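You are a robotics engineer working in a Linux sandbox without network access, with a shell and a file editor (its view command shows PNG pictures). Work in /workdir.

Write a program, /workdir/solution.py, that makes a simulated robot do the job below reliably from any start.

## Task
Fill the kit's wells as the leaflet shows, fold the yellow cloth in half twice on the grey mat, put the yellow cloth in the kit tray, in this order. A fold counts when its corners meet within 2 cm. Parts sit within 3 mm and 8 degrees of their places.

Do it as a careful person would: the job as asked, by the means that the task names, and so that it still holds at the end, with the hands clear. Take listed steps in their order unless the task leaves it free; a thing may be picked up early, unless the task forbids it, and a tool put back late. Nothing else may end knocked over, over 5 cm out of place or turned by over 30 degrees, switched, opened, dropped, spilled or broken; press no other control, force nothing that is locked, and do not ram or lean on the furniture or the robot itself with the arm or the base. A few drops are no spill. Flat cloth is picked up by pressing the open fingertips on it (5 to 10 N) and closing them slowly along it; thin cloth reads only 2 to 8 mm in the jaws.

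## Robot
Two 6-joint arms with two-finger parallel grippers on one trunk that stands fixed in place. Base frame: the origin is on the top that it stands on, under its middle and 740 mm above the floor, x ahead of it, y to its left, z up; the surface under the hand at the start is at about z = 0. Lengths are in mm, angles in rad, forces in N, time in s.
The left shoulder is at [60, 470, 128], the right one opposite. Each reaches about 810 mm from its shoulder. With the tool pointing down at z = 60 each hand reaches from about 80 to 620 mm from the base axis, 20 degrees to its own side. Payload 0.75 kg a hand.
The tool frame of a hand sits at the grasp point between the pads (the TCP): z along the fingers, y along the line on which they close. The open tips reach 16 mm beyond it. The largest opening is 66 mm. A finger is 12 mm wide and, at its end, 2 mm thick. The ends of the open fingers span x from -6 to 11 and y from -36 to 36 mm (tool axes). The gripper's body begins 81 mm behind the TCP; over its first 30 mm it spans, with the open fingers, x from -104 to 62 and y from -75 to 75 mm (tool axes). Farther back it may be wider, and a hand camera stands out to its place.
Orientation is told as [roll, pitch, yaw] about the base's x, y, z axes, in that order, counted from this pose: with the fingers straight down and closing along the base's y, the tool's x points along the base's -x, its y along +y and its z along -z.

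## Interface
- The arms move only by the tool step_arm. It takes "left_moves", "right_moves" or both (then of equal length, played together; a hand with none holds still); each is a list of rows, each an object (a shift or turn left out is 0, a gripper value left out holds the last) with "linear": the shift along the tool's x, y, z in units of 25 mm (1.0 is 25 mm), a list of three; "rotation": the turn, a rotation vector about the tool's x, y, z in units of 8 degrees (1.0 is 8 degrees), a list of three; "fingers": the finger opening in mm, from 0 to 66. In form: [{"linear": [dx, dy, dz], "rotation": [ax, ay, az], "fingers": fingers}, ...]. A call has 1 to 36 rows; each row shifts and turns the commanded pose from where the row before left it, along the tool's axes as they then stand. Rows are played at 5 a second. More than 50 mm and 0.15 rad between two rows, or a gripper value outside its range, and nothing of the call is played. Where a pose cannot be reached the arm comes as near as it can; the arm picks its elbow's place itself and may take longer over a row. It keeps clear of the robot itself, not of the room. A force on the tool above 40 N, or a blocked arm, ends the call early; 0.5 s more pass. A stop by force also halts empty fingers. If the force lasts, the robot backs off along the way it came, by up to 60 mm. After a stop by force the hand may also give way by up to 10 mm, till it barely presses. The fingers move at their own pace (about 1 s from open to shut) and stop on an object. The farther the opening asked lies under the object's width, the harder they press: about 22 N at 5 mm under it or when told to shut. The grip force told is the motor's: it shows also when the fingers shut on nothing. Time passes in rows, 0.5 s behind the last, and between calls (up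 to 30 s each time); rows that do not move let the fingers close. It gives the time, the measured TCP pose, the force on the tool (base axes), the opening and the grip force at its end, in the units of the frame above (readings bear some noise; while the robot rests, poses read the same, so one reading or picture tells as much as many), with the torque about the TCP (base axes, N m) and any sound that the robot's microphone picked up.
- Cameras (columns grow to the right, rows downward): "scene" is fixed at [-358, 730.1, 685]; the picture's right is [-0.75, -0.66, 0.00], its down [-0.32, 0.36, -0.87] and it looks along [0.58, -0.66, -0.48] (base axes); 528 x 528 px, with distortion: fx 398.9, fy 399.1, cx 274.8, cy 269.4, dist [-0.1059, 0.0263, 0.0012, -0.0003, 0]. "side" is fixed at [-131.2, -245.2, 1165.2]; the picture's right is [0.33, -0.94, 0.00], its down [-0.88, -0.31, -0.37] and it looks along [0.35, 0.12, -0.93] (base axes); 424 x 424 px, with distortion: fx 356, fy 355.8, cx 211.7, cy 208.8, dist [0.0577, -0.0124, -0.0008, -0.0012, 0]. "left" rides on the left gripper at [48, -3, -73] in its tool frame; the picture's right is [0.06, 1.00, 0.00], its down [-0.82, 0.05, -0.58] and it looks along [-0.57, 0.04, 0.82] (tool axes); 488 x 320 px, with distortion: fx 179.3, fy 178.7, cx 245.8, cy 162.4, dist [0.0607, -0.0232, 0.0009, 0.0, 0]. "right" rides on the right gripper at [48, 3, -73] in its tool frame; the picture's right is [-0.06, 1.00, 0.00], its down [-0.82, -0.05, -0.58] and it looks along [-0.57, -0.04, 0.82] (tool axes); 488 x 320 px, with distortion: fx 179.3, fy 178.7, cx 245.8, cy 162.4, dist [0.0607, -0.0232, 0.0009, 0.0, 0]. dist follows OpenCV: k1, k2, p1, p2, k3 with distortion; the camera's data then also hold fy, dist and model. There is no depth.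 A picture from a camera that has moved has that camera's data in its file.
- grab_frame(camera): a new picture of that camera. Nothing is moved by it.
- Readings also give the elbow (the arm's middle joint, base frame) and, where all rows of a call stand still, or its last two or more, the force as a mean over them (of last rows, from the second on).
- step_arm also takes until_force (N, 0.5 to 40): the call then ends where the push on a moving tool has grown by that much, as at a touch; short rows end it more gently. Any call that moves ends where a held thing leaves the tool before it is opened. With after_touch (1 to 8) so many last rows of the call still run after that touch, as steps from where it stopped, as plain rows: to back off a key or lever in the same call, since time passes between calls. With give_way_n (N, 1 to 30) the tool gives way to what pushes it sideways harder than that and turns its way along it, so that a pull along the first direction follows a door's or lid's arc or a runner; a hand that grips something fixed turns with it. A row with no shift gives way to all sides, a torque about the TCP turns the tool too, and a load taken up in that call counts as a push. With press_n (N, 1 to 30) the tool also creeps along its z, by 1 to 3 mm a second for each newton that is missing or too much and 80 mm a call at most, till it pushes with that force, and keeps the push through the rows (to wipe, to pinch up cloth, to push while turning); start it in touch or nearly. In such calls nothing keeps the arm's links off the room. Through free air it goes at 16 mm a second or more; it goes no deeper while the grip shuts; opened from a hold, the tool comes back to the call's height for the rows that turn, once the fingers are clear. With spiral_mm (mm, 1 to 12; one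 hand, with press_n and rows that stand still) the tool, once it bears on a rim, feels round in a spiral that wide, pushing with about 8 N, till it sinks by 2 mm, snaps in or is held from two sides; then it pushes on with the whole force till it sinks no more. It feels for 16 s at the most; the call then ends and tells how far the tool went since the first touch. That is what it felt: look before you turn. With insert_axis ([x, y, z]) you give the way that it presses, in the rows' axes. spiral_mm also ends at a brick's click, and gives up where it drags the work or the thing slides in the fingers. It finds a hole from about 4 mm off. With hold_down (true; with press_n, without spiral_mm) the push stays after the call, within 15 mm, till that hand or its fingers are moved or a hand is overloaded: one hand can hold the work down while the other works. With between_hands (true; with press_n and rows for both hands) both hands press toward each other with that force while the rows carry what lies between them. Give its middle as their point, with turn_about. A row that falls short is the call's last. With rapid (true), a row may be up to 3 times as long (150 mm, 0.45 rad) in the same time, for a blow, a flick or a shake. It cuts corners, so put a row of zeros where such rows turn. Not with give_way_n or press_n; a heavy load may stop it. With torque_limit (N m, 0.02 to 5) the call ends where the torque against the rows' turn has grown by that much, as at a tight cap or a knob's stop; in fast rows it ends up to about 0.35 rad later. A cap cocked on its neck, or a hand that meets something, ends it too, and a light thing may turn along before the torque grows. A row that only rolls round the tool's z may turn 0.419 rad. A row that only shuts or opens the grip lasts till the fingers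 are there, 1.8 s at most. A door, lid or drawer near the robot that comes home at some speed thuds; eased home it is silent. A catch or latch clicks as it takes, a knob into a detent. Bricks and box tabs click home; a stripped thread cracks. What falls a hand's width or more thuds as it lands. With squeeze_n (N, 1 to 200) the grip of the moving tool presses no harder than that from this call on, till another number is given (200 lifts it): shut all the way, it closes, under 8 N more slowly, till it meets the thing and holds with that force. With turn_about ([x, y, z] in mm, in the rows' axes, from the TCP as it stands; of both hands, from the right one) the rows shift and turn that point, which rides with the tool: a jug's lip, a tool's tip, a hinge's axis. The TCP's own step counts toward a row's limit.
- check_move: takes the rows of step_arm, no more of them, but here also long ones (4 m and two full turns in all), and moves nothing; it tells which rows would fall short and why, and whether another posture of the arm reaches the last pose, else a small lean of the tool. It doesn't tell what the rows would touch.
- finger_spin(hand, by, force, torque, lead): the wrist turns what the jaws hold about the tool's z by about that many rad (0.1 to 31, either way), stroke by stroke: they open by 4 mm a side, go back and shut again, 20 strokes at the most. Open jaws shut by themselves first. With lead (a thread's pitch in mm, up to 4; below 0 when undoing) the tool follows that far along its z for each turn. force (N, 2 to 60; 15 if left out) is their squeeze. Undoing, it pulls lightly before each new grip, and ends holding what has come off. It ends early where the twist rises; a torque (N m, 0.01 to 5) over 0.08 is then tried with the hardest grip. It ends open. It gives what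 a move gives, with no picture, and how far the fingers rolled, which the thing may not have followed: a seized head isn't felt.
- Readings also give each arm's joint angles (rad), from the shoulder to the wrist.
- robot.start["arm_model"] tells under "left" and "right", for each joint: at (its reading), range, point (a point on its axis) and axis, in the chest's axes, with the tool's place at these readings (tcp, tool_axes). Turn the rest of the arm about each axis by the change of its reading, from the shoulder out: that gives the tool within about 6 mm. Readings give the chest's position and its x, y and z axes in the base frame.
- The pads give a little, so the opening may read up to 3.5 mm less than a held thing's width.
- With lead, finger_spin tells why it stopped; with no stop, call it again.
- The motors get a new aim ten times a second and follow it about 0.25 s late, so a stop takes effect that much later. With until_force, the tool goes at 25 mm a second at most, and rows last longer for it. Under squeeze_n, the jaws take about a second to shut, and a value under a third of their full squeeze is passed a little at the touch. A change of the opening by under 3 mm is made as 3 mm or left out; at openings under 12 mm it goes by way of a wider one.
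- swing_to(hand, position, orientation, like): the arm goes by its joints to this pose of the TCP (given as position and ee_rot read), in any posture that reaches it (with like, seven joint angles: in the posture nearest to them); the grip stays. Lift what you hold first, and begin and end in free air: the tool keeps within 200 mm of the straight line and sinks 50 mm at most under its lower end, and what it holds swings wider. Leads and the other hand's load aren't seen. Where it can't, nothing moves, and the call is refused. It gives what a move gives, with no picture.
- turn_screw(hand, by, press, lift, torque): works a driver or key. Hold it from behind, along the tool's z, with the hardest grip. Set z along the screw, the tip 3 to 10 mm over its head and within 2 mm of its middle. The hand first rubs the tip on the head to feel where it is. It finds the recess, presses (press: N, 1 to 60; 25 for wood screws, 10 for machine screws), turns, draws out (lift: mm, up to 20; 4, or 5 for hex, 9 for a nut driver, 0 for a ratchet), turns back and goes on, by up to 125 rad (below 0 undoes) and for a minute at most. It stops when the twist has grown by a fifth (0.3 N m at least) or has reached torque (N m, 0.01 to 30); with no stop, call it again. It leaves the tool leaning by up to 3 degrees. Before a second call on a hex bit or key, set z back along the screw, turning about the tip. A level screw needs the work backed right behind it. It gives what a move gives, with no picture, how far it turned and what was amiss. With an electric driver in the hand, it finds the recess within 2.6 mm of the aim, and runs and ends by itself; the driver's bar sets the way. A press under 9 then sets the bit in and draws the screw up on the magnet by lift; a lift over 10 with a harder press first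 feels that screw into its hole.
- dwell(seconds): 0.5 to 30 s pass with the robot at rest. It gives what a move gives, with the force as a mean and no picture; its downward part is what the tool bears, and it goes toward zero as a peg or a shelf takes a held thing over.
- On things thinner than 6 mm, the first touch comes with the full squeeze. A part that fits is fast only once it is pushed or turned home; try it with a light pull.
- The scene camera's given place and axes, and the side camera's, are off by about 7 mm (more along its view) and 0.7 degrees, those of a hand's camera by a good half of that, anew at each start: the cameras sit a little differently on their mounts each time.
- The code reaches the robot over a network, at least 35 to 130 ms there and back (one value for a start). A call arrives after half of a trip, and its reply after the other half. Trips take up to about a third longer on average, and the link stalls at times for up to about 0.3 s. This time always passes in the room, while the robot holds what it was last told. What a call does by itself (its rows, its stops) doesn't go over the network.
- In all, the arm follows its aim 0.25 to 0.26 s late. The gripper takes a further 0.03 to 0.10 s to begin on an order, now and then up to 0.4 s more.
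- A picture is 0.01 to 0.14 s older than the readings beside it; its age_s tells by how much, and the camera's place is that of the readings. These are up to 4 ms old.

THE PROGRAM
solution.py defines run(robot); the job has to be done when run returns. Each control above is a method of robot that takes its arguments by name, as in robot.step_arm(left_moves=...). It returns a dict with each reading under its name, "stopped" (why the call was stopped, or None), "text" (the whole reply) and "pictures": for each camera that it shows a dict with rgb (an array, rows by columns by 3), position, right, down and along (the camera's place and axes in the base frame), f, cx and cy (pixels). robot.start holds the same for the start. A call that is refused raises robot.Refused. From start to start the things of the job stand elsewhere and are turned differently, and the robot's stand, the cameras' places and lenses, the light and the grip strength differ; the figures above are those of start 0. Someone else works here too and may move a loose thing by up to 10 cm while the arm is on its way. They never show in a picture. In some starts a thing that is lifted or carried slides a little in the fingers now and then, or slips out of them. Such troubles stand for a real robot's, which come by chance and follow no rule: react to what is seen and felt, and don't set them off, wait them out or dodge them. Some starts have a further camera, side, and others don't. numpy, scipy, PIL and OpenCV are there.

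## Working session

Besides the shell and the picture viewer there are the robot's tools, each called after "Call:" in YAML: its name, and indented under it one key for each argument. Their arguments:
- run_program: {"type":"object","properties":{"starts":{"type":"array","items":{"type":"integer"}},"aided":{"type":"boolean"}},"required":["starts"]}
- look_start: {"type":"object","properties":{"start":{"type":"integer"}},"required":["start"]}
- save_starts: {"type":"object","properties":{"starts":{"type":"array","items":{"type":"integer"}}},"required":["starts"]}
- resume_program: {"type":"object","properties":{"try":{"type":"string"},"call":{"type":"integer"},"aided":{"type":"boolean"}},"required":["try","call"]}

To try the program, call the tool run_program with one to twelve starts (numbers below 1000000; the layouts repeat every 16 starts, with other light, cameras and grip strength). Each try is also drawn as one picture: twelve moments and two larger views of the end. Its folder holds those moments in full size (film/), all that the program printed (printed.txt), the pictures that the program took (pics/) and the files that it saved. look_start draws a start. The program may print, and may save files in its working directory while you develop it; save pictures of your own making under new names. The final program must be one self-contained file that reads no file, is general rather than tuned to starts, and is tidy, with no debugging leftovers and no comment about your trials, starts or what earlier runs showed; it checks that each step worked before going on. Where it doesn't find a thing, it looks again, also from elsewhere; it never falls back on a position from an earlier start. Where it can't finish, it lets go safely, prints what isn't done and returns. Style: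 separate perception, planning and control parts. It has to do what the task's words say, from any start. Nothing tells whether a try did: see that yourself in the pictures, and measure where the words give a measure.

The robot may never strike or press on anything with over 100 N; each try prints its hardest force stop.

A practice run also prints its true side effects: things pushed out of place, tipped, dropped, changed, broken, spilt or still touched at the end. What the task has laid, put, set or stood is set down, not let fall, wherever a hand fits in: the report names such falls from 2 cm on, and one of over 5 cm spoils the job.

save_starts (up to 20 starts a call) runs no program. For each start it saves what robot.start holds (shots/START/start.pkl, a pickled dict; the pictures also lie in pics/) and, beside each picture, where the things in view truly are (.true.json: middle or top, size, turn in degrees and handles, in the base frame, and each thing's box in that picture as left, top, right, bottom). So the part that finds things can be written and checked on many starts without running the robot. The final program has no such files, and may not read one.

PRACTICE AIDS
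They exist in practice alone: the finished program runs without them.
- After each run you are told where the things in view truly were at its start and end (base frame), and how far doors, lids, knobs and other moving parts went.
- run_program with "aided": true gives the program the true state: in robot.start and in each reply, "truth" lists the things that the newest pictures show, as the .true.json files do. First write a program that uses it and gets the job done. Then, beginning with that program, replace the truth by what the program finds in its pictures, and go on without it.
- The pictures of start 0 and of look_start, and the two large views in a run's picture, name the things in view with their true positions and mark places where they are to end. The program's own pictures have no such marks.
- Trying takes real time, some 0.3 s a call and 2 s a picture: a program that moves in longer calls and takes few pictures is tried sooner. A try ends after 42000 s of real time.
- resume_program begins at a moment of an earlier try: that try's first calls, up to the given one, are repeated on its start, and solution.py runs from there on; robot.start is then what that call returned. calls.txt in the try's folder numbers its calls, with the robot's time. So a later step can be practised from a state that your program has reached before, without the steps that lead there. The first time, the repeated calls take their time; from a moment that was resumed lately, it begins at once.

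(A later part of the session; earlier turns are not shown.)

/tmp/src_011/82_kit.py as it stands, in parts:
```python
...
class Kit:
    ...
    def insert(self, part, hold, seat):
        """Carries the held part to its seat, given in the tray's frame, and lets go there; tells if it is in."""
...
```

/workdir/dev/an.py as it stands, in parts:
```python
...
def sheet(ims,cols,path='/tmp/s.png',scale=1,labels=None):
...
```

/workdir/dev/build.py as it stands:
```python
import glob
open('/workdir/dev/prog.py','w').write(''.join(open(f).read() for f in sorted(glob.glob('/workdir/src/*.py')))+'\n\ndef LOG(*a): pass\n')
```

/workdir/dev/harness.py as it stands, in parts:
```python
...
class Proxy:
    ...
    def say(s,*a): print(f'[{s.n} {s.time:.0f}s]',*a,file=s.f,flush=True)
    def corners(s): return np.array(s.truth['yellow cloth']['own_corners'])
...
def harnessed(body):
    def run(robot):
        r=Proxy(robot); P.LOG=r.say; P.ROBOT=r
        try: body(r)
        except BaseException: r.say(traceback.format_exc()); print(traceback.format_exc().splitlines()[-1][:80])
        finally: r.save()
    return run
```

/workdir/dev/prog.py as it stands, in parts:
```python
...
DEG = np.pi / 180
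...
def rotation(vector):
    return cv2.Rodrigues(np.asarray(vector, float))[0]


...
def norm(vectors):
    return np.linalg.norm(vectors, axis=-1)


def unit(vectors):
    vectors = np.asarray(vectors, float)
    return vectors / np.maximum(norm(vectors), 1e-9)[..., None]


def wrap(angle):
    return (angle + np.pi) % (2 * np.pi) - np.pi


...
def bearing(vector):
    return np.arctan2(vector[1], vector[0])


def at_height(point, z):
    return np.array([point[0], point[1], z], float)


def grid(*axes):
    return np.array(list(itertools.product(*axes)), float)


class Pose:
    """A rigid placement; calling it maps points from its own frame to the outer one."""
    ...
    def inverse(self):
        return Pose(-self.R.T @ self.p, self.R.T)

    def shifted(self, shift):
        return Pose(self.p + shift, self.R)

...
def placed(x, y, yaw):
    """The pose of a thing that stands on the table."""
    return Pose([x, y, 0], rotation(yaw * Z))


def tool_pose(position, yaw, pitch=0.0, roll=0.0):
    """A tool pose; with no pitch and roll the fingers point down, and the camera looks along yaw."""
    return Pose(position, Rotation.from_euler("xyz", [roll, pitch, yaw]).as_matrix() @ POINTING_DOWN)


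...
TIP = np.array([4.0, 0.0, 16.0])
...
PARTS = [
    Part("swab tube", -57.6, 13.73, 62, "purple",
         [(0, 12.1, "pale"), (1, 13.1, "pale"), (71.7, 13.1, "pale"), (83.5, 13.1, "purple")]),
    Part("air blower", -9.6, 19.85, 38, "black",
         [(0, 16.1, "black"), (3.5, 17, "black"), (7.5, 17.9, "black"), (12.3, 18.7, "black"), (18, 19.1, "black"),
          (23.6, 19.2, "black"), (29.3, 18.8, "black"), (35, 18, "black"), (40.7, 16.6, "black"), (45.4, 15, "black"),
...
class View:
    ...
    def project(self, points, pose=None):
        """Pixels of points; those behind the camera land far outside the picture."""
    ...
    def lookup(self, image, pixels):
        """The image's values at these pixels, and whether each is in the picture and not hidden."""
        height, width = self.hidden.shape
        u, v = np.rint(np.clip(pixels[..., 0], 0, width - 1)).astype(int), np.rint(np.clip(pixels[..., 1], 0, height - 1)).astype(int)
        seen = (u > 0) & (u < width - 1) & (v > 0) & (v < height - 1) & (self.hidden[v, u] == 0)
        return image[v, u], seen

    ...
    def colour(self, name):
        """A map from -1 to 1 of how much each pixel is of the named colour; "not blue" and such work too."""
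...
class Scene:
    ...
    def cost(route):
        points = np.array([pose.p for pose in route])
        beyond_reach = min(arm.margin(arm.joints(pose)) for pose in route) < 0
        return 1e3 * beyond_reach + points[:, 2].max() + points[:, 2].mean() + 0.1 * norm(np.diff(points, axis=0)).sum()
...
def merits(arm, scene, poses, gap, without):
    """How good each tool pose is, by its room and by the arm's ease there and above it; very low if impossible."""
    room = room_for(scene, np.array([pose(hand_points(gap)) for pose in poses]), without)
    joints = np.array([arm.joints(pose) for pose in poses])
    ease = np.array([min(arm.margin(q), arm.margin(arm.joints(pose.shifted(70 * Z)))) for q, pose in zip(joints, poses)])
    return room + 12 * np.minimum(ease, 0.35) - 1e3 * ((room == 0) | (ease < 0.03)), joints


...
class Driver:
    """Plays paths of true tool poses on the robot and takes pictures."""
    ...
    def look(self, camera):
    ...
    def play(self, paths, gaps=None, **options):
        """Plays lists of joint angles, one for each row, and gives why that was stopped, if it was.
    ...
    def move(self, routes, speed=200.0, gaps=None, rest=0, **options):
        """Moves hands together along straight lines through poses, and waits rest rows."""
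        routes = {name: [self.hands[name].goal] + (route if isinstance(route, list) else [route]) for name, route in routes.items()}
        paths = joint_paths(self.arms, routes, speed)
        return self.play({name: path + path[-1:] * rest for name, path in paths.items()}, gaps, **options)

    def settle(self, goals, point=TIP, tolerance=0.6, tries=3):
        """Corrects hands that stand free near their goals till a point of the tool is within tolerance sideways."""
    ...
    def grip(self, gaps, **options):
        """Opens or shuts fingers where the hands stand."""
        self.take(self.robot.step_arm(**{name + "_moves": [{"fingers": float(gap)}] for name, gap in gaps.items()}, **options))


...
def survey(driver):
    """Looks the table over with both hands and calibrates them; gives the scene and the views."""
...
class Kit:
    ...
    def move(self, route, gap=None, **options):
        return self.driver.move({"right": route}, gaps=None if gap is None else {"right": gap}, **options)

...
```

```bash
cd /workdir && python3 -c "
import sys; sys.path.insert(0,'dev')
from an import *
ims=[];lab=[]
for s in (1,2,3):
    for n in ('003','008','011','013'):
        f=glob.glob(f'runs/005_start{s}/pics/{n}_left.png')
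        ims.append(cv2.imread(f[0])[...,::-1]); lab.append(f'{s} {n}')
sheet(ims,4,labels=lab)
"; grep -h -E '^(pinch|lift|hang|drag|end|above)' runs/005_start[23]/printed.txt | cut -c1-200
```

```text
above 4.8 [[141.0, 137.0, 5.0], [207.0, 84.0, 1.0], [187.0, 32.0, 9.0], [271.0, 189.0, 1.0]] 0.26 [263.5 165.4 101.4] 36.0 [ 0.8 -0.4  2.7]
pinch 18.7 [[141.0, 137.0, 5.0], [207.0, 84.0, 1.0], [185.0, 30.0, 3.0], [265.0, 190.0, 1.0]] 0.24 [265.3 163.1  18. ] 1.8 [-1.   1.   9.7]
lift 20.4 [[141.0, 137.0, 5.0], [207.0, 84.0, 1.0], [186.0, 26.0, 1.0], [228.0, 174.0, 17.0]] 0.24 [257.7 170.6  65.5] 1.6 [ 1.1  0.7 -4.2]
hang 24.7 [[209.0, 156.0, 191.0], [226.0, 260.0, 88.0], [186.0, 209.0, 171.0], [195.0, 166.0, 401.0]] 0.13 [219.8 219.4 433.6] 1.6 [-2.7  3.9 -7.6]
hang2 27.3 [[213.0, -4.0, 184.0], [187.0, 107.0, 81.0], [157.0, 41.0, 163.0], [201.0, -3.0, 394.0]] 0.14 [202.4  61.2 414.4] 1.6 [1.7 0.3 3.2]
drag 33.9 [[312.0, 153.0, 1.0], [203.0, 135.0, 15.0], [267.0, 122.0, 10.0], [422.0, 293.0, 1.0]] 0.37 [391.7 329.7  32.2] 1.6 [-4.9  2.1  0.6]
end 40.3 [[311.0, 154.0, 1.0], [203.0, 142.0, 15.0], [266.0, 125.0, 9.0], [425.0, 290.0, 1.0]] 0.37 [328.3 252.8 186.1] 39.6 [ 0.4 -0.1 -3.6]
above 4.9 [[152.0, 150.0, 5.0], [220.0, 94.0, 1.0], [197.0, 60.0, 22.0], [280.0, 206.0, 1.0]] 0.24 [272.4 182.3 102. ] 35.9 [ 0.4 -0.9  3.4]
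pinch 14.4 [[152.0, 149.0, 6.0], [220.0, 94.0, 1.0], [217.0, 58.0, 31.0], [281.0, 205.0, 1.0]] 0.25 [276.1 175.9  16.8] 0.0 [ 1.8 -0.7 10.6]
lift 16.2 [[152.0, 149.0, 6.0], [220.0, 94.0, 1.0], [217.0, 57.0, 31.0], [276.0, 210.0, 1.0]] 0.26 [264.5 186.   66.3] 0.0 [ 1.3  0.2 -4.4]
hang 20.8 [[152.0, 149.0, 6.0], [220.0, 94.0, 1.0], [217.0, 57.0, 31.0], [276.0, 210.0, 1.0]] 0.26 [222.4 219.8 434.2] 0.0 [-2.   3.9 -8.3]
hang2 23.9 [[152.0, 149.0, 6.0], [220.0, 94.0, 1.0], [217.0, 57.0, 31.0], [276.0, 210.0, 1.0]] 0.26 [202.7  58.4 416.9] 0.0 [ 1.1 -0.2  2.4]
drag 30.7 [[152.0, 149.0, 6.0], [220.0, 94.0, 1.0], [217.0, 57.0, 31.0], [276.0, 210.0, 1.0]] 0.26 [391.8 330.5  32.5] 0.0 [-5.9  2.3  0.9]
end 37.0 [[152.0, 149.0, 6.0], [220.0, 94.0, 1.0], [217.0, 57.0, 31.0], [276.0, 210.0, 1.0]] 0.26 [328.8 250.9 186.5] 40.0 [ 0.7 -0.4 -2.5]
```

View /tmp/s.png

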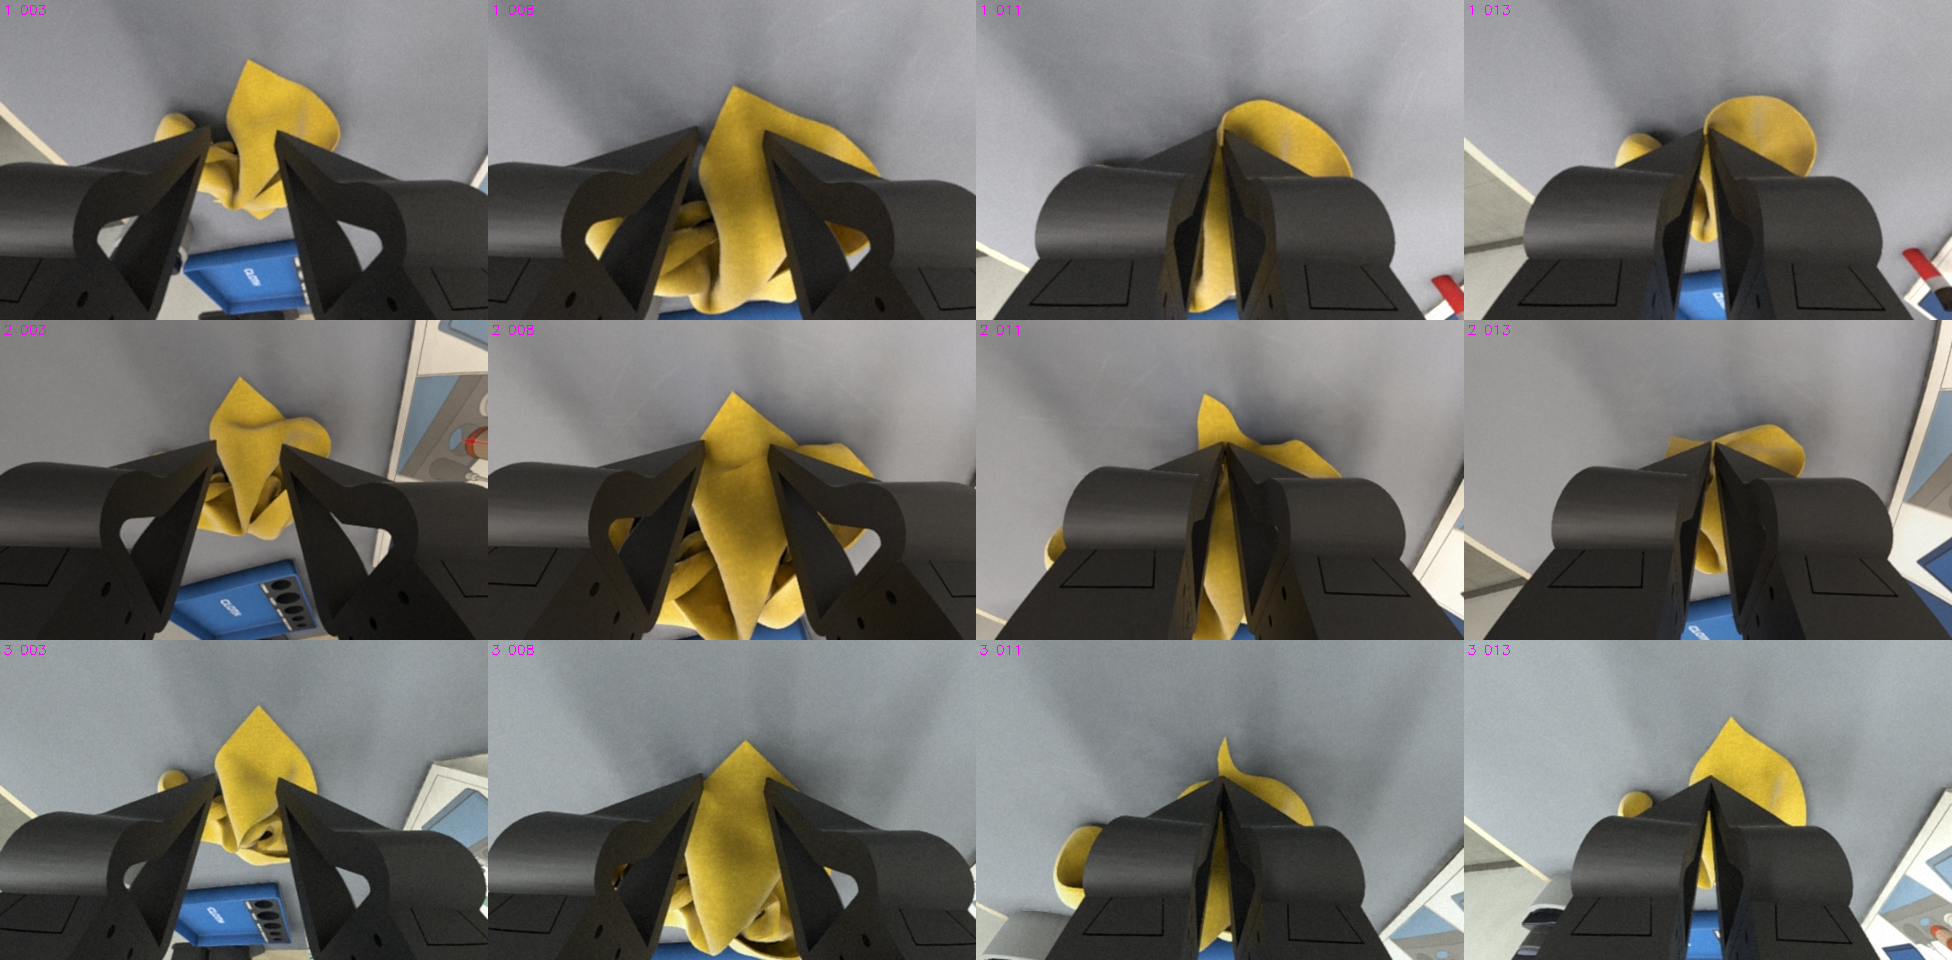

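```bash
cd /workdir && cat > dev/cl.py <<'EOF'
"""cloth experiment helpers"""
import os,re
from harness import *
from prog import *
START=int(re.search(r'start(\d+)',os.getcwd()).group(1)) if 'start' in os.getcwd() else 0
def setup(r):
    d=Driver(r); scene,views,miss=survey(d)
    tc=r.truth['kit tray']['centre']; r.off=scene.tray*placed(tc[0],tc[1],0).inverse()
    for part in PARTS: scene.parts[part]=Pose(r.off(at_height(r.truth[part.name]['centre'],0)))
    r.keep['arms']=d.arms; r.keep['scene']=scene; r.keep['off']=r.off; r.say('miss',miss)
    return d,scene,views
def local_corner(view,guess,R=60):
    ax=np.arange(-R,R+1.); G=grid(ax,ax,[0])+at_height(guess,max(guess[2],1))
    val,seen=view.lookup(view.colour('yellow'),view.project(G)); m=((val>0)&seen).reshape(len(ax),-1)
    P=G[m.ravel()]
    near=P[norm((P-guess)[:,:2])<35]
    if len(near)<20: return None
    b=unit((near.mean(0)-guess)*[1,1,0]); 
    c=near[norm((near-guess)[:,:2])<12]
    tip=c[(c@b).argmin()] if len(c) else guess
    near=P[norm((P-tip)[:,:2])<35]; b=unit((near.mean(0)-tip)*[1,1,0])
    return tip,b,len(near)/(np.pi*35*35)*360
def pinch_pose(arm,scene,centre,closing,gap,roll=0,prefer=None):
    poses=[];cost=[]
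    for s in (1,-1):
        yaw=bearing(s*closing)-np.pi/2
        for pitch in (0,-12,12,-24,24,-36,36,-45,45):
            p=tool_pose(at_height(centre,2+5*abs(np.sin(pitch*DEG))+abs(np.sin(roll))*gap/2),yaw,pitch*DEG,s*roll)*Pose(-TIP); poses.append(p)
            cost.append(abs(pitch)/6+(0 if prefer is None else 3*abs(wrap(yaw-prefer))))
    m,q=merits(arm,scene,poses,gap,[]); m=m-cost-0.5*abs(q[:,5])
    return poses[m.argmax()].shifted(-2*Z) if m.max()>-500 else None
EOF
cat > solution.py <<'EOF'
import sys; sys.path.insert(0,'/workdir/dev')
from cl import *
def body(r):
    d,scene,views=setup(r); h=d.hands['left']; rng=np.random.default_rng(START); res=r.keep['res']=[]
    C=lambda: r.off(r.corners())
    mv=lambda p,gap=None,**k: d.move({'left':p},gaps=None if gap is None else {'left':gap},**k)
    d.move({'left':tool_pose([250,200,200],-90*DEG),'right':tool_pose([230,-300,220],60*DEG)})
    # name, closing angle from bisector, outer finger inside(+)/outside(-), lateral, gap
    V=[('diag',0,-5,0,40),('edge',45,-6,15,40),('across',90,0,35,50),('diagridge',0,10,0,50),('edge',45,-6,15,28),('edge',45,-6,15,56),('diag',0,-5,0,56),('edge',45,-18,15,40),('edgeridge',45,8,18,50),('diag',0,-5,0,28),('edge',45,-6,25,40),('diag',0,-18,0,46)]
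    b=unit(np.r_[(r.truth['yellow cloth']['centre']-C()[3])[:2],0])
    for n in range(9):
        name,ang,outer,lat,gap=V[(START+5*n)%len(V)]; depth=rng.choice([3,6]); 
        c=C()[3]; mv(tool_pose(at_height(c+10*b,110),bearing(b)),66,rest=1); v=d.look('left'); c=C()[3]
        lc=local_corner(v,c)
        if lc is None: r.say('no corner',c); break
        tip,b,span=lc; s=rng.choice([1,-1]); cl=rotation(s*ang*DEG*Z)@b
        centre=tip+lat*b if name=='across' else tip+(outer+gap/2)*cl+lat*(rotation(-s*90*DEG*Z)@cl)
        pose=pinch_pose(h.arm,scene,centre,cl,gap,prefer=bearing(b))
        if pose is None: r.say('no pose'); break
        mv(pose.shifted(25*Z),gap,speed=120); d.settle({'left':pose.shifted(25*Z)},tolerance=1.5,tries=2); f0=h.force
        mv(pose.shifted(-depth*Z),speed=40,rest=2); touch=pose.inverse()(h.pose(TIP))-TIP; f1=h.force-f0; d.look('left')
        g=list(np.arange(gap-4,0,-4))+[0,0]
        d.play({'left':[h.aim]*len(g)},{'left':g}); g1=h.gap; d.look('left'); P0=h.pose
        mv(pose.shifted(60*Z),speed=80,rest=1); d.look('left'); rel=h.pose.inverse()(C()[3])-TIP; g2=h.gap
        held=g2>0.6; after=None
        if held:
            target=at_height(pose.p-(100 if n==0 else 25)*b,pose.p[2]); target[:2]=np.clip(target[:2],[150,100],[350,350])
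            p2=Pose(target,pose.R); mv([p2.shifted(30*Z),p2.shifted(2*Z)],speed=80,rest=1); g3=h.gap; P1=h.pose
            d.grip({'left':gap}); mv(p2.shifted(60*Z),speed=80,rest=1); d.look('left')
            after=(C()[3]-P1(TIP))-(tip-pose(TIP))
            after=np.array([after@b,after@np.cross(Z,b),after[2]])
        r.say(name,gap,outer,lat,'d',depth,'span',round(span),'cz',round(c[2]),'touch',touch,'f',round(f1[2],1),'gaps',g1,g2,'rel',rel,'after',after)
        res.append(dict(name=name,gap=gap,outer=outer,lat=lat,depth=depth,span=span,cz=c[2],touch=touch,f=f1,g1=g1,g2=g2,rel=rel,after=after,call=r.n,start=START))
run=harnessed(body)
EOF
python3 dev/build.py
```

```text
(no output)
```

Call:
run_program:
  starts: [0,1,2,3,4,5,6,7,8,9,10,11]
  aided: true

```text
start 0: the program ran to its end; ended at 232 s after 148 calls; force stops 0; side effects: none; picture: runs/012_start0/film.png
truly, at the start (base frame, mm): swab tube middle [387.0, -113.0, 42.0], turned -172.0 degrees; air blower middle [360.0, -43.0, 49.0], turned 151.0 degrees; dust brush middle [282.0, -16.0, 35.0], turned 162.0 degrees; spray bottle middle [383.0, -176.0, 51.0], turned 110.0 degrees; putty jar middle [234.0, -447.0, 23.0], turned 171.0 degrees; yellow cloth middle [123.0, 81.0, 19.0], its own corners [[64.0, 159.0, 2.0], [108.0, 85.0, 1.0], [104.0, -70.0, 18.0], [218.0, 158.0, 1.0]], 34% lying open; grey mat top [272.0, -70.0, 0.0], turned -90.0 degrees; kit tray top [93.0, -220.0, 4.0], turned -90.0 degrees; kit tray middle [125.0, -220.0, 15.0], turned -90.0 degrees; leaflet middle [526.0, -70.0, 133.0], turned -90.0 degrees; scrap tray middle [237.0, 685.0, 12.0], turned -90.0 degrees; leaflet middle [436.0, 860.0, 133.0], turned -90.0 degrees
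truly, at the end (base frame, mm): swab tube middle [387.0, -113.0, 42.0], turned -172.0 degrees; air blower middle [360.0, -43.0, 49.0], turned 151.0 degrees; dust brush middle [282.0, -16.0, 35.0], turned 162.0 degrees; spray bottle middle [383.0, -176.0, 51.0], turned 110.0 degrees; putty jar middle [234.0, -447.0, 23.0], turned 171.0 degrees; yellow cloth middle [226.0, 247.0, 6.0], its own corners [[95.0, 298.0, 16.0], [82.0, 115.0, 8.0], [373.0, 113.0, 1.0], [324.0, 373.0, 4.0]], 81% lying open; grey mat top [272.0, -70.0, 0.0], turned -90.0 degrees; kit tray top [93.0, -220.0, 4.0], turned -90.0 degrees; kit tray middle [125.0, -220.0, 15.0], turned -90.0 degrees; scrap tray middle [237.0, 685.0, 12.0], turned -90.0 degrees; leaflet middle [526.0, -70.0, 133.0], turned -90.0 degrees; new charging board middle [107.0, 700.0, 15.0], turned -90.0 degrees; parts board middle [107.0, 700.0, 7.0], turned -90.0 degrees

start 1: the program ran to its end; ended at 200 s after 143 calls; force stops 5, the hardest at 52 N; side effects: none; picture: runs/012_start1/film.png
truly, at the start (base frame, mm): swab tube middle [222.0, -388.0, 42.0], turned 154.0 degrees; air blower middle [341.0, -320.0, 49.0], turned 7.0 degrees; dust brush middle [396.0, -107.0, 35.0], turned -61.0 degrees; spray bottle middle [253.0, -461.0, 51.0], turned 87.0 degrees; putty jar middle [422.0, -440.0, 23.0], turned -50.0 degrees; yellow cloth middle [159.0, 97.0, 20.0], its own corners [[88.0, 152.0, 15.0], [149.0, 95.0, 1.0], [111.0, 55.0, 19.0], [198.0, 194.0, 2.0]], 26% lying open; grey mat top [272.0, -70.0, 0.0], turned -90.0 degrees; kit tray top [93.0, -220.0, 4.0], turned -90.0 degrees; scrap tray middle [237.0, 685.0, 12.0], turned -90.0 degrees; kit tray middle [125.0, -220.0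, 15.0], turned -90.0 degrees; leaflet middle [526.0, -70.0, 133.0], turned -90.0 degrees; leaflet middle [436.0, 860.0, 133.0], turned -90.0 degrees; parts board middle [107.0, 700.0, 7.0], turned -90.0 degrees
truly, at the end (base frame, mm): swab tube middle [222.0, -388.0, 42.0], turned 154.0 degrees; air blower middle [341.0, -320.0, 49.0], turned 7.0 degrees; dust brush middle [396.0, -107.0, 35.0], turned -61.0 degrees; spray bottle middle [253.0, -461.0, 51.0], turned 87.0 degrees; putty jar middle [422.0, -440.0, 23.0], turned -50.0 degrees; yellow cloth middle [179.0, 204.0, 14.0], its own corners [[74.0, 158.0, 13.0], [156.0, 117.0, 3.0], [187.0, 142.0, 27.0], [230.0, 372.0, 1.0]], 48% lying open; grey mat top [272.0, -70.0, 0.0], turned -90.0 degrees; kit tray top [93.0, -220.0, 4.0], turned -90.0 degrees; kit tray middle [125.0, -220.0, 15.0], turned -90.0 degrees; scrap tray middle [237.0, 685.0, 12.0], turned -90.0 degrees; parts board middle [107.0, 700.0, 7.0], turned -90.0 degrees; leaflet middle [526.0, -70.0, 133.0], turned -90.0 degrees

start 2: the program ran to its end; ended at 215 s after 151 calls; force stops 0; side effects: none; picture: runs/012_start2/film.png
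truly, at the start (base frame, mm): swab tube middle [318.0, -190.0, 42.0], turned 9.0 degrees; air blower middle [322.0, -406.0, 49.0], turned 173.0 degrees; dust brush middle [314.0, -60.0, 35.0], turned -148.0 degrees; spray bottle middle [508.0, -360.0, 51.0], turned 13.0 degrees; putty jar middle [343.0, -321.0, 23.0], turned -48.0 degrees; yellow cloth middle [225.0, 87.0, 22.0], its own corners [[141.0, 137.0, 5.0], [207.0, 84.0, 1.0], [187.0, 32.0, 9.0], [271.0, 189.0, 1.0]], 26% lying open; grey mat top [272.0, -70.0, 0.0], turned -90.0 degrees; kit tray top [93.0, -220.0, 4.0], turned -90.0 degrees; scrap tray middle [237.0, 685.0, 12.0], turned -90.0 degrees; kit tray middle [125.0, -220.0, 15.0], turned -90.0 degrees; leaflet middle [436.0, 860.0, 133.0], turned -90.0 degrees
truly, at the end (base frame, mm): swab tube middle [318.0, -190.0, 42.0], turned 9.0 degrees; air blower middle [322.0, -406.0, 49.0], turned 173.0 degrees; dust brush middle [314.0, -60.0, 35.0], turned -148.0 degrees; spray bottle middle [508.0, -360.0, 51.0], turned 13.0 degrees; putty jar middle [343.0, -321.0, 23.0], turned -48.0 degrees; yellow cloth middle [231.0, 190.0, 15.0], its own corners [[140.0, 139.0, 7.0], [210.0, 86.0, 4.0], [258.0, 116.0, 8.0], [228.0, 360.0, 1.0]], 39% lying open; grey mat top [272.0, -70.0, 0.0], turned -90.0 degrees; kit tray top [93.0, -220.0, 4.0], turned -90.0 degrees; kit tray middle [125.0, -220.0, 15.0], turned -90.0 degrees; scrap tray middle [237.0, 685.0, 12.0], turned -90.0 degrees; new charging board middle [107.0, 700.0, 15.0], turned -90.0 degrees; parts board middle [107.0, 700.0, 7.0], turned -90.0 degrees; leaflet middle [494.0, 34.0, 133.0], turned -93.0 degrees

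start 3: the program ran to its end; ended at 230 s after 145 calls; force stops 0; side effects: none; picture: runs/012_start3/film.png
truly, at the start (base frame, mm): swab tube middle [306.0, 11.0, 42.0], turned -102.0 degrees; air blower middle [336.0, -263.0, 49.0], turned 91.0 degrees; dust brush middle [398.0, -360.0, 35.0], turned -177.0 degrees; spray bottle middle [311.0, -344.0, 51.0], turned -143.0 degrees; putty jar middle [416.0, -433.0, 23.0], turned -75.0 degrees; yellow cloth middle [233.0, 100.0, 22.0], its own corners [[152.0, 150.0, 5.0], [220.0, 94.0, 1.0], [197.0, 60.0, 22.0], [280.0, 206.0, 1.0]], 24% lying open; grey mat top [272.0, -70.0, 0.0], turned -90.0 degrees; kit tray top [93.0, -220.0, 4.0], turned -90.0 degrees; kit tray middle [125.0, -220.0, 15.0], turned -90.0 degrees; leaflet middle [527.0, -95.0, 133.0], turned -91.0 degrees; scrap tray middle [237.0, 685.0, 12.0], turned -90.0 degrees; leaflet middle [436.0, 860.0, 133.0], turned -90.0 degrees
truly, at the end (base frame, mm): swab tube middle [306.0, 11.0, 42.0], turned -102.0 degrees; air blower middle [336.0, -263.0, 49.0], turned 91.0 degrees; dust brush middle [398.0, -360.0, 35.0], turned -177.0 degrees; spray bottle middle [311.0, -344.0, 51.0], turned -143.0 degrees; putty jar middle [416.0, -433.0, 23.0], turned -75.0 degrees; yellow cloth middle [265.0, 231.0, 11.0], its own corners [[122.0, 210.0, 1.0], [214.0, 96.0, 7.0], [442.0, 166.0, 1.0], [304.0, 381.0, 3.0]], 68% lying open; grey mat top [272.0, -70.0, 0.0], turned -90.0 degrees; kit tray top [93.0, -220.0, 4.0], turned -90.0 degrees; kit tray middle [125.0, -220.0, 15.0], turned -90.0 degrees; scrap tray middle [237.0, 685.0, 12.0], turned -90.0 degrees; leaflet middle [527.0, -95.0, 133.0], turned -91.0 degrees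; parts board middle [107.0, 700.0, 7.0], turned -90.0 degrees

start 4: the program ran to its end; ended at 236 s after 154 calls; force stops 0; side effects: none; picture: runs/012_start4/film.png
truly, at the start (base frame, mm): swab tube middle [264.0, -8.0, 42.0], turned 162.0 degrees; air blower middle [323.0, -110.0, 49.0], turned -92.0 degrees; dust brush middle [325.0, -4.0, 35.0], turned -9.0 degrees; spray bottle middle [334.0, -186.0, 51.0], turned 121.0 degrees; putty jar middle [325.0, -302.0, 23.0], turned 23.0 degrees; yellow cloth middle [151.0, 102.0, 20.0], its own corners [[68.0, 150.0, 6.0], [132.0, 86.0, 1.0], [170.0, -30.0, 27.0], [228.0, 200.0, 1.0]], 31% lying open; grey mat top [272.0, -70.0, 0.0], turned -90.0 degrees; kit tray top [93.0, -220.0, 4.0], turned -90.0 degrees; leaflet middle [500.0, -136.0, 133.0], turned -92.0 degrees; kit tray middle [125.0, -220.0, 15.0], turned -90.0 degrees
truly, at the end (base frame, mm): swab tube middle [264.0, -8.0, 42.0], turned 162.0 degrees; air blower middle [323.0, -110.0, 49.0], turned -92.0 degrees; dust brush middle [325.0, -4.0, 35.0], turned -9.0 degrees; spray bottle middle [334.0, -186.0, 51.0], turned 121.0 degrees; putty jar middle [325.0, -302.0, 23.0], turned 23.0 degrees; yellow cloth middle [198.0, 228.0, 7.0], its own corners [[67.0, 237.0, 1.0], [143.0, 102.0, 9.0], [363.0, 132.0, 1.0], [268.0, 385.0, 3.0]], 67% lying open; grey mat top [272.0, -70.0, 0.0], turned -90.0 degrees; kit tray top [93.0, -220.0, 4.0], turned -90.0 degrees; kit tray middle [125.0, -220.0, 15.0], turned -90.0 degrees; leaflet middle [500.0, -136.0, 133.0], turned -92.0 degrees; scrap tray middle [237.0, 685.0, 12.0], turned -90.0 degrees; parts board middle [107.0, 700.0, 7.0], turned -90.0 degrees

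start 5: the program ran to its end; ended at 229 s after 150 calls; force stops 0; side effects: none; picture: runs/012_start5/film.png
truly, at the start (base frame, mm): swab tube middle [354.0, -346.0, 42.0], turned 5.0 degrees; air blower middle [310.0, -440.0, 49.0], turned -113.0 degrees; dust brush middle [347.0, -68.0, 35.0], turned -154.0 degrees; spray bottle middle [374.0, -245.0, 51.0], turned -150.0 degrees; putty jar middle [298.0, -242.0, 23.0], turned -179.0 degrees; yellow cloth middle [220.0, 62.0, 23.0], its own corners [[167.0, 145.0, 7.0], [204.0, 58.0, 1.0], [152.0, 38.0, 1.0], [315.0, 104.0, 1.0]], 23% lying open; grey mat top [272.0, -70.0, 0.0], turned -90.0 degrees; kit tray top [93.0, -220.0, 4.0], turned -90.0 degrees; kit tray middle [125.0, -220.0, 15.0], turned -90.0 degrees; scrap tray middle [237.0, 685.0, 12.0], turned -90.0 degrees; leaflet middle [524.0, -128.0, 133.0], turned -93.0 degrees; leaflet middle [436.0, 860.0, 133.0], turned -90.0 degrees; new charging board middle [107.0, 700.0, 15.0], turned -90.0 degrees; parts board middle [107.0, 700.0, 7.0], turned -90.0 degrees
truly, at the end (base frame, mm): swab tube middle [354.0, -346.0, 42.0], turned 5.0 degrees; air blower middle [310.0, -440.0, 49.0], turned -113.0 degrees; dust brush middle [347.0, -68.0, 35.0], turned -154.0 degrees; spray bottle middle [374.0, -245.0, 51.0], turned -150.0 degrees; putty jar middle [298.0, -242.0, 23.0], turned -179.0 degrees; yellow cloth middle [289.0, 215.0, 8.0], its own corners [[139.0, 209.0, 1.0], [203.0, 67.0, 8.0], [327.0, 126.0, 9.0], [334.0, 336.0, 18.0]], 64% lying open; grey mat top [272.0, -70.0, 0.0], turned -90.0 degrees; kit tray top [93.0, -220.0, 4.0], turned -90.0 degrees; kit tray middle [125.0, -220.0, 15.0], turned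 -90.0 degrees; leaflet middle [524.0, -128.0, 133.0], turned -93.0 degrees; scrap tray middle [237.0, 685.0, 12.0], turned -90.0 degrees; new charging board middle [107.0, 700.0, 15.0], turned -90.0 degrees; parts board middle [107.0, 700.0, 7.0], turned -90.0 degrees

start 6: the program ran to its end; ended at 243 s after 147 calls; force stops 0; side effects: none; picture: runs/012_start6/film.png
truly, at the start (base frame, mm): swab tube middle [247.0, -26.0, 42.0], turned 55.0 degrees; air blower middle [333.0, -232.0, 49.0], turned -8.0 degrees; dust brush middle [361.0, -5.0, 35.0], turned 151.0 degrees; spray bottle middle [268.0, -422.0, 51.0], turned -173.0 degrees; putty jar middle [376.0, -393.0, 23.0], turned -88.0 degrees; yellow cloth middle [208.0, 52.0, 21.0], its own corners [[151.0, 126.0, 6.0], [201.0, 50.0, 1.0], [159.0, 36.0, 39.0], [279.0, 141.0, 1.0]], 26% lying open; grey mat top [272.0, -70.0, 0.0], turned -90.0 degrees; kit tray top [93.0, -220.0, 4.0], turned -90.0 degrees; scrap tray middle [237.0, 685.0, 12.0], turned -90.0 degrees; kit tray middle [125.0, -220.0, 15.0], turned -90.0 degrees; leaflet middle [526.0, -70.0, 133.0], turned -90.0 degrees; leaflet middle [436.0, 860.0, 133.0], turned -90.0 degrees; parts board middle [107.0, 700.0, 7.0], turned -90.0 degrees
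truly, at the end (base frame, mm): swab tube middle [247.0, -26.0, 42.0], turned 55.0 degrees; air blower middle [333.0, -232.0, 49.0], turned -8.0 degrees; dust brush middle [361.0, -5.0, 35.0], turned 151.0 degrees; spray bottle middle [268.0, -422.0, 51.0], turned -173.0 degrees; putty jar middle [376.0, -393.0, 23.0], turned -88.0 degrees; yellow cloth middle [293.0, 233.0, 8.0], its own corners [[128.0, 274.0, 2.0], [195.0, 88.0, 9.0], [288.0, 216.0, 8.0], [360.0, 378.0, 3.0]], 67% lying open; grey mat top [272.0, -70.0, 0.0], turned -90.0 degrees; kit tray top [93.0, -220.0, 4.0], turned -90.0 degrees; kit tray middle [125.0, -220.0, 15.0], turned -90.0 degrees; scrap tray middle [237.0, 685.0, 12.0], turned -90.0 degrees; leaflet middle [526.0, -70.0, 133.0], turned -90.0 degrees; parts board middle [107.0, 700.0, 7.0], turned -90.0 degrees

start 7: the program ran to its end; ended at 222 s after 150 calls; force stops 0; side effects: none; picture: runs/012_start7/film.png
truly, at the start (base frame, mm): swab tube middle [296.0, -68.0, 42.0], turned -47.0 degrees; air blower middle [362.0, -46.0, 49.0], turned -31.0 degrees; dust brush middle [352.0, -259.0, 35.0], turned -70.0 degrees; spray bottle middle [447.0, -370.0, 51.0], turned 78.0 degrees; putty jar middle [334.0, -174.0, 23.0], turned 36.0 degrees; yellow cloth middle [201.0, 108.0, 19.0], its own corners [[154.0, 202.0, 27.0], [191.0, 116.0, 1.0], [152.0, 33.0, 15.0], [283.0, 182.0, 1.0]], 31% lying open; grey mat top [272.0, -70.0, 0.0], turned -90.0 degrees; kit tray top [93.0, -220.0, 4.0], turned -90.0 degrees; leaflet middle [526.0, -93.0, 133.0], turned -90.0 degrees; kit tray middle [125.0, -220.0, 15.0], turned -90.0 degrees
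truly, at the end (base frame, mm): swab tube middle [296.0, -68.0, 42.0], turned -47.0 degrees; air blower middle [362.0, -46.0, 49.0], turned -31.0 degrees; dust brush middle [352.0, -259.0, 35.0], turned -70.0 degrees; spray bottle middle [447.0, -370.0, 51.0], turned 78.0 degrees; putty jar middle [334.0, -174.0, 23.0], turned 36.0 degrees; yellow cloth middle [276.0, 251.0, 8.0], its own corners [[150.0, 276.0, 1.0], [175.0, 123.0, 5.0], [436.0, 139.0, 1.0], [352.0, 354.0, 1.0]], 64% lying open; grey mat top [272.0, -70.0, 0.0], turned -90.0 degrees; kit tray top [93.0, -220.0, 4.0], turned -90.0 degrees; kit tray middle [125.0, -220.0, 15.0], turned -90.0 degrees; leaflet middle [526.0, -93.0, 133.0], turned -90.0 degrees

start 8: the program ran to its end; ended at 227 s after 148 calls; force stops 0; side effects: none; picture: runs/012_start8/film.png
truly, at the start (base frame, mm): swab tube middle [286.0, -36.0, 42.0], turned 13.0 degrees; air blower middle [366.0, -389.0, 49.0], turned -4.0 degrees; dust brush middle [224.0, -36.0, 35.0], turned 114.0 degrees; spray bottle middle [278.0, -337.0, 51.0], turned 105.0 degrees; putty jar middle [311.0, -190.0, 23.0], turned 74.0 degrees; yellow cloth middle [176.0, 66.0, 20.0], its own corners [[96.0, 117.0, 1.0], [166.0, 70.0, 1.0], [130.0, 17.0, 16.0], [233.0, 173.0, 1.0]], 26% lying open; grey mat top [222.0, -70.0, 0.0], turned -90.0 degrees; kit tray top [43.0, -220.0, 4.0], turned -90.0 degrees; leaflet middle [476.0, -70.0, 133.0], turned -90.0 degrees; scrap tray middle [187.0, 685.0, 12.0], turned -90.0 degrees; kit tray middle [75.0, -220.0, 15.0], turned -90.0 degrees; leaflet middle [386.0, 860.0, 133.0], turned -90.0 degrees
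truly, at the end (base frame, mm): swab tube middle [286.0, -36.0, 42.0], turned 13.0 degrees; air blower middle [366.0, -389.0, 49.0], turned -4.0 degrees; dust brush middle [224.0, -36.0, 35.0], turned 114.0 degrees; spray bottle middle [278.0, -337.0, 51.0], turned 105.0 degrees; putty jar middle [311.0, -190.0, 23.0], turned 74.0 degrees; yellow cloth middle [179.0, 178.0, 15.0], its own corners [[98.0, 118.0, 18.0], [167.0, 74.0, 5.0], [196.0, 127.0, 34.0], [183.0, 338.0, 1.0]], 44% lying open; grey mat top [222.0, -70.0, 0.0], turned -90.0 degrees; kit tray top [43.0, -220.0, 4.0], turned -90.0 degrees; kit tray middle [75.0, -220.0, 15.0], turned -90.0 degrees; leaflet middle [476.0, -70.0, 133.0], turned -90.0 degrees; scrap tray middle [187.0, 685.0, 12.0], turned -90.0 degrees; new charging board middle [57.0, 700.0, 15.0], turned -90.0 degrees; parts board middle [57.0, 700.0, 7.0], turned -90.0 degrees

start 9: the program ran to its end; ended at 223 s after 146 calls; force stops 0; side effects: none; picture: runs/012_start9/film.png
truly, at the start (base frame, mm): swab tube middle [353.0, -131.0, 42.0], turned 37.0 degrees; air blower middle [362.0, -301.0, 49.0], turned -117.0 degrees; dust brush middle [324.0, -407.0, 35.0], turned 98.0 degrees; spray bottle middle [355.0, 51.0, 51.0], turned -41.0 degrees; putty jar middle [282.0, -473.0, 23.0], turned -63.0 degrees; yellow cloth middle [197.0, 106.0, 20.0], its own corners [[131.0, 180.0, 4.0], [184.0, 104.0, 1.0], [154.0, 90.0, 33.0], [279.0, 196.0, 1.0]], 25% lying open; grey mat top [272.0, -70.0, 0.0], turned -90.0 degrees; kit tray top [93.0, -220.0, 4.0], turned -90.0 degrees; scrap tray middle [237.0, 685.0, 12.0], turned -90.0 degrees; kit tray middle [125.0, -220.0, 15.0], turned -90.0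 degrees; leaflet middle [436.0, 860.0, 133.0], turned -90.0 degrees; leaflet middle [511.0, -96.0, 133.0], turned -92.0 degrees; parts board middle [107.0, 700.0, 7.0], turned -90.0 degrees
truly, at the end (base frame, mm): swab tube middle [353.0, -131.0, 42.0], turned 37.0 degrees; air blower middle [362.0, -301.0, 49.0], turned -117.0 degrees; dust brush middle [324.0, -407.0, 35.0], turned 98.0 degrees; spray bottle middle [355.0, 51.0, 51.0], turned -41.0 degrees; putty jar middle [282.0, -473.0, 23.0], turned -63.0 degrees; yellow cloth middle [291.0, 265.0, 7.0], its own corners [[147.0, 336.0, 1.0], [158.0, 131.0, 9.0], [450.0, 157.0, 1.0], [376.0, 359.0, 3.0]], 72% lying open; grey mat top [272.0, -70.0, 0.0], turned -90.0 degrees; kit tray top [93.0, -220.0, 4.0], turned -90.0 degrees; kit tray middle [125.0, -220.0, 15.0], turned -90.0 degrees; scrap tray middle [237.0, 685.0, 12.0], turned -90.0 degrees; leaflet middle [511.0, -96.0, 133.0], turned -92.0 degrees; parts board middle [107.0, 700.0, 7.0], turned -90.0 degrees

start 10: the program ran to its end; ended at 217 s after 148 calls; force stops 0; side effects: none; picture: runs/012_start10/film.png
truly, at the start (base frame, mm): swab tube middle [300.0, -216.0, 42.0], turned 75.0 degrees; air blower middle [318.0, -405.0, 49.0], turned -74.0 degrees; dust brush middle [353.0, -128.0, 35.0], turned -60.0 degrees; spray bottle middle [329.0, -300.0, 51.0], turned -113.0 degrees; putty jar middle [378.0, -214.0, 23.0], turned -69.0 degrees; yellow cloth middle [139.0, 89.0, 23.0], its own corners [[79.0, 157.0, 14.0], [120.0, 85.0, 1.0], [68.0, 62.0, 7.0], [245.0, 115.0, 1.0]], 23% lying open; grey mat top [272.0, -70.0, 0.0], turned -90.0 degrees; kit tray top [93.0, -220.0, 4.0], turned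 -90.0 degrees; scrap tray middle [237.0, 685.0, 12.0], turned -90.0 degrees; kit tray middle [125.0, -220.0, 15.0], turned -90.0 degrees; leaflet middle [533.0, -81.0, 133.0], turned -90.0 degrees; leaflet middle [436.0, 860.0, 133.0], turned -90.0 degrees
truly, at the end (base frame, mm): swab tube middle [300.0, -216.0, 42.0], turned 75.0 degrees; air blower middle [318.0, -405.0, 49.0], turned -74.0 degrees; dust brush middle [353.0, -128.0, 35.0], turned -60.0 degrees; spray bottle middle [329.0, -300.0, 51.0], turned -113.0 degrees; putty jar middle [378.0, -214.0, 23.0], turned -69.0 degrees; yellow cloth middle [266.0, 198.0, 8.0], its own corners [[156.0, 244.0, 1.0], [124.0, 103.0, 13.0], [316.0, 69.0, 7.0], [348.0, 320.0, 28.0]], 56% lying open; grey mat top [272.0, -70.0, 0.0], turned -90.0 degrees; kit tray top [93.0, -220.0, 4.0], turned -90.0 degrees; kit tray middle [125.0, -220.0, 15.0], turned -90.0 degrees; leaflet middle [533.0, -81.0, 133.0], turned -90.0 degrees; scrap tray middle [237.0, 685.0, 12.0], turned -90.0 degrees

start 11: the program ran to its end; ended at 222 s after 151 calls; force stops 5, the hardest at 64 N; side effects: none; picture: runs/012_start11/film.png
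truly, at the start (base frame, mm): swab tube middle [303.0, -67.0, 42.0], turned -129.0 degrees; air blower middle [231.0, -413.0, 49.0], turned 85.0 degrees; dust brush middle [389.0, -97.0, 35.0], turned -158.0 degrees; spray bottle middle [405.0, -331.0, 51.0], turned 56.0 degrees; putty jar middle [335.0, -170.0, 23.0], turned 34.0 degrees; yellow cloth middle [151.0, 38.0, 21.0], its own corners [[81.0, 98.0, 5.0], [137.0, 35.0, 1.0], [122.0, 3.0, 45.0], [184.0, 134.0, 1.0]], 23% lying open; grey mat top [272.0, -70.0, 0.0], turned -90.0 degrees; kit tray top [93.0, -220.0, 4.0], turned -90.0 degrees; scrap tray middle [237.0, 685.0, 12.0], turned -90.0 degrees; kit tray middle [125.0, -220.0, 15.0], turned -90.0 degrees; leaflet middle [436.0, 860.0, 133.0], turned -90.0 degrees; leaflet middle [526.0, -70.0, 133.0], turned -90.0 degrees; new charging board middle [107.0, 700.0, 15.0], turned -90.0 degrees; parts board middle [107.0, 700.0, 7.0], turned -90.0 degrees
truly, at the end (base frame, mm): swab tube middle [303.0, -67.0, 42.0], turned -129.0 degrees; air blower middle [231.0, -413.0, 49.0], turned 85.0 degrees; dust brush middle [389.0, -97.0, 35.0], turned -158.0 degrees; spray bottle middle [405.0, -331.0, 51.0], turned 56.0 degrees; putty jar middle [335.0, -170.0, 23.0], turned 34.0 degrees; yellow cloth middle [156.0, 189.0, 14.0], its own corners [[80.0, 114.0, 30.0], [129.0, 46.0, 2.0], [177.0, 172.0, 10.0], [145.0, 361.0, 11.0]], 48% lying open; grey mat top [272.0, -70.0, 0.0], turned -90.0 degrees; kit tray top [93.0, -220.0, 4.0], turned -90.0 degrees; kit tray middle [125.0, -220.0, 15.0], turned -90.0 degrees; scrap tray middle [237.0, 685.0, 12.0], turned -90.0 degrees; new charging board middle [107.0, 700.0, 15.0], turned -90.0 degrees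; parts board middle [107.0, 700.0, 7.0], turned -90.0 degrees; leaflet middle [526.0, -70.0, 133.0], turned -90.0 degrees
```

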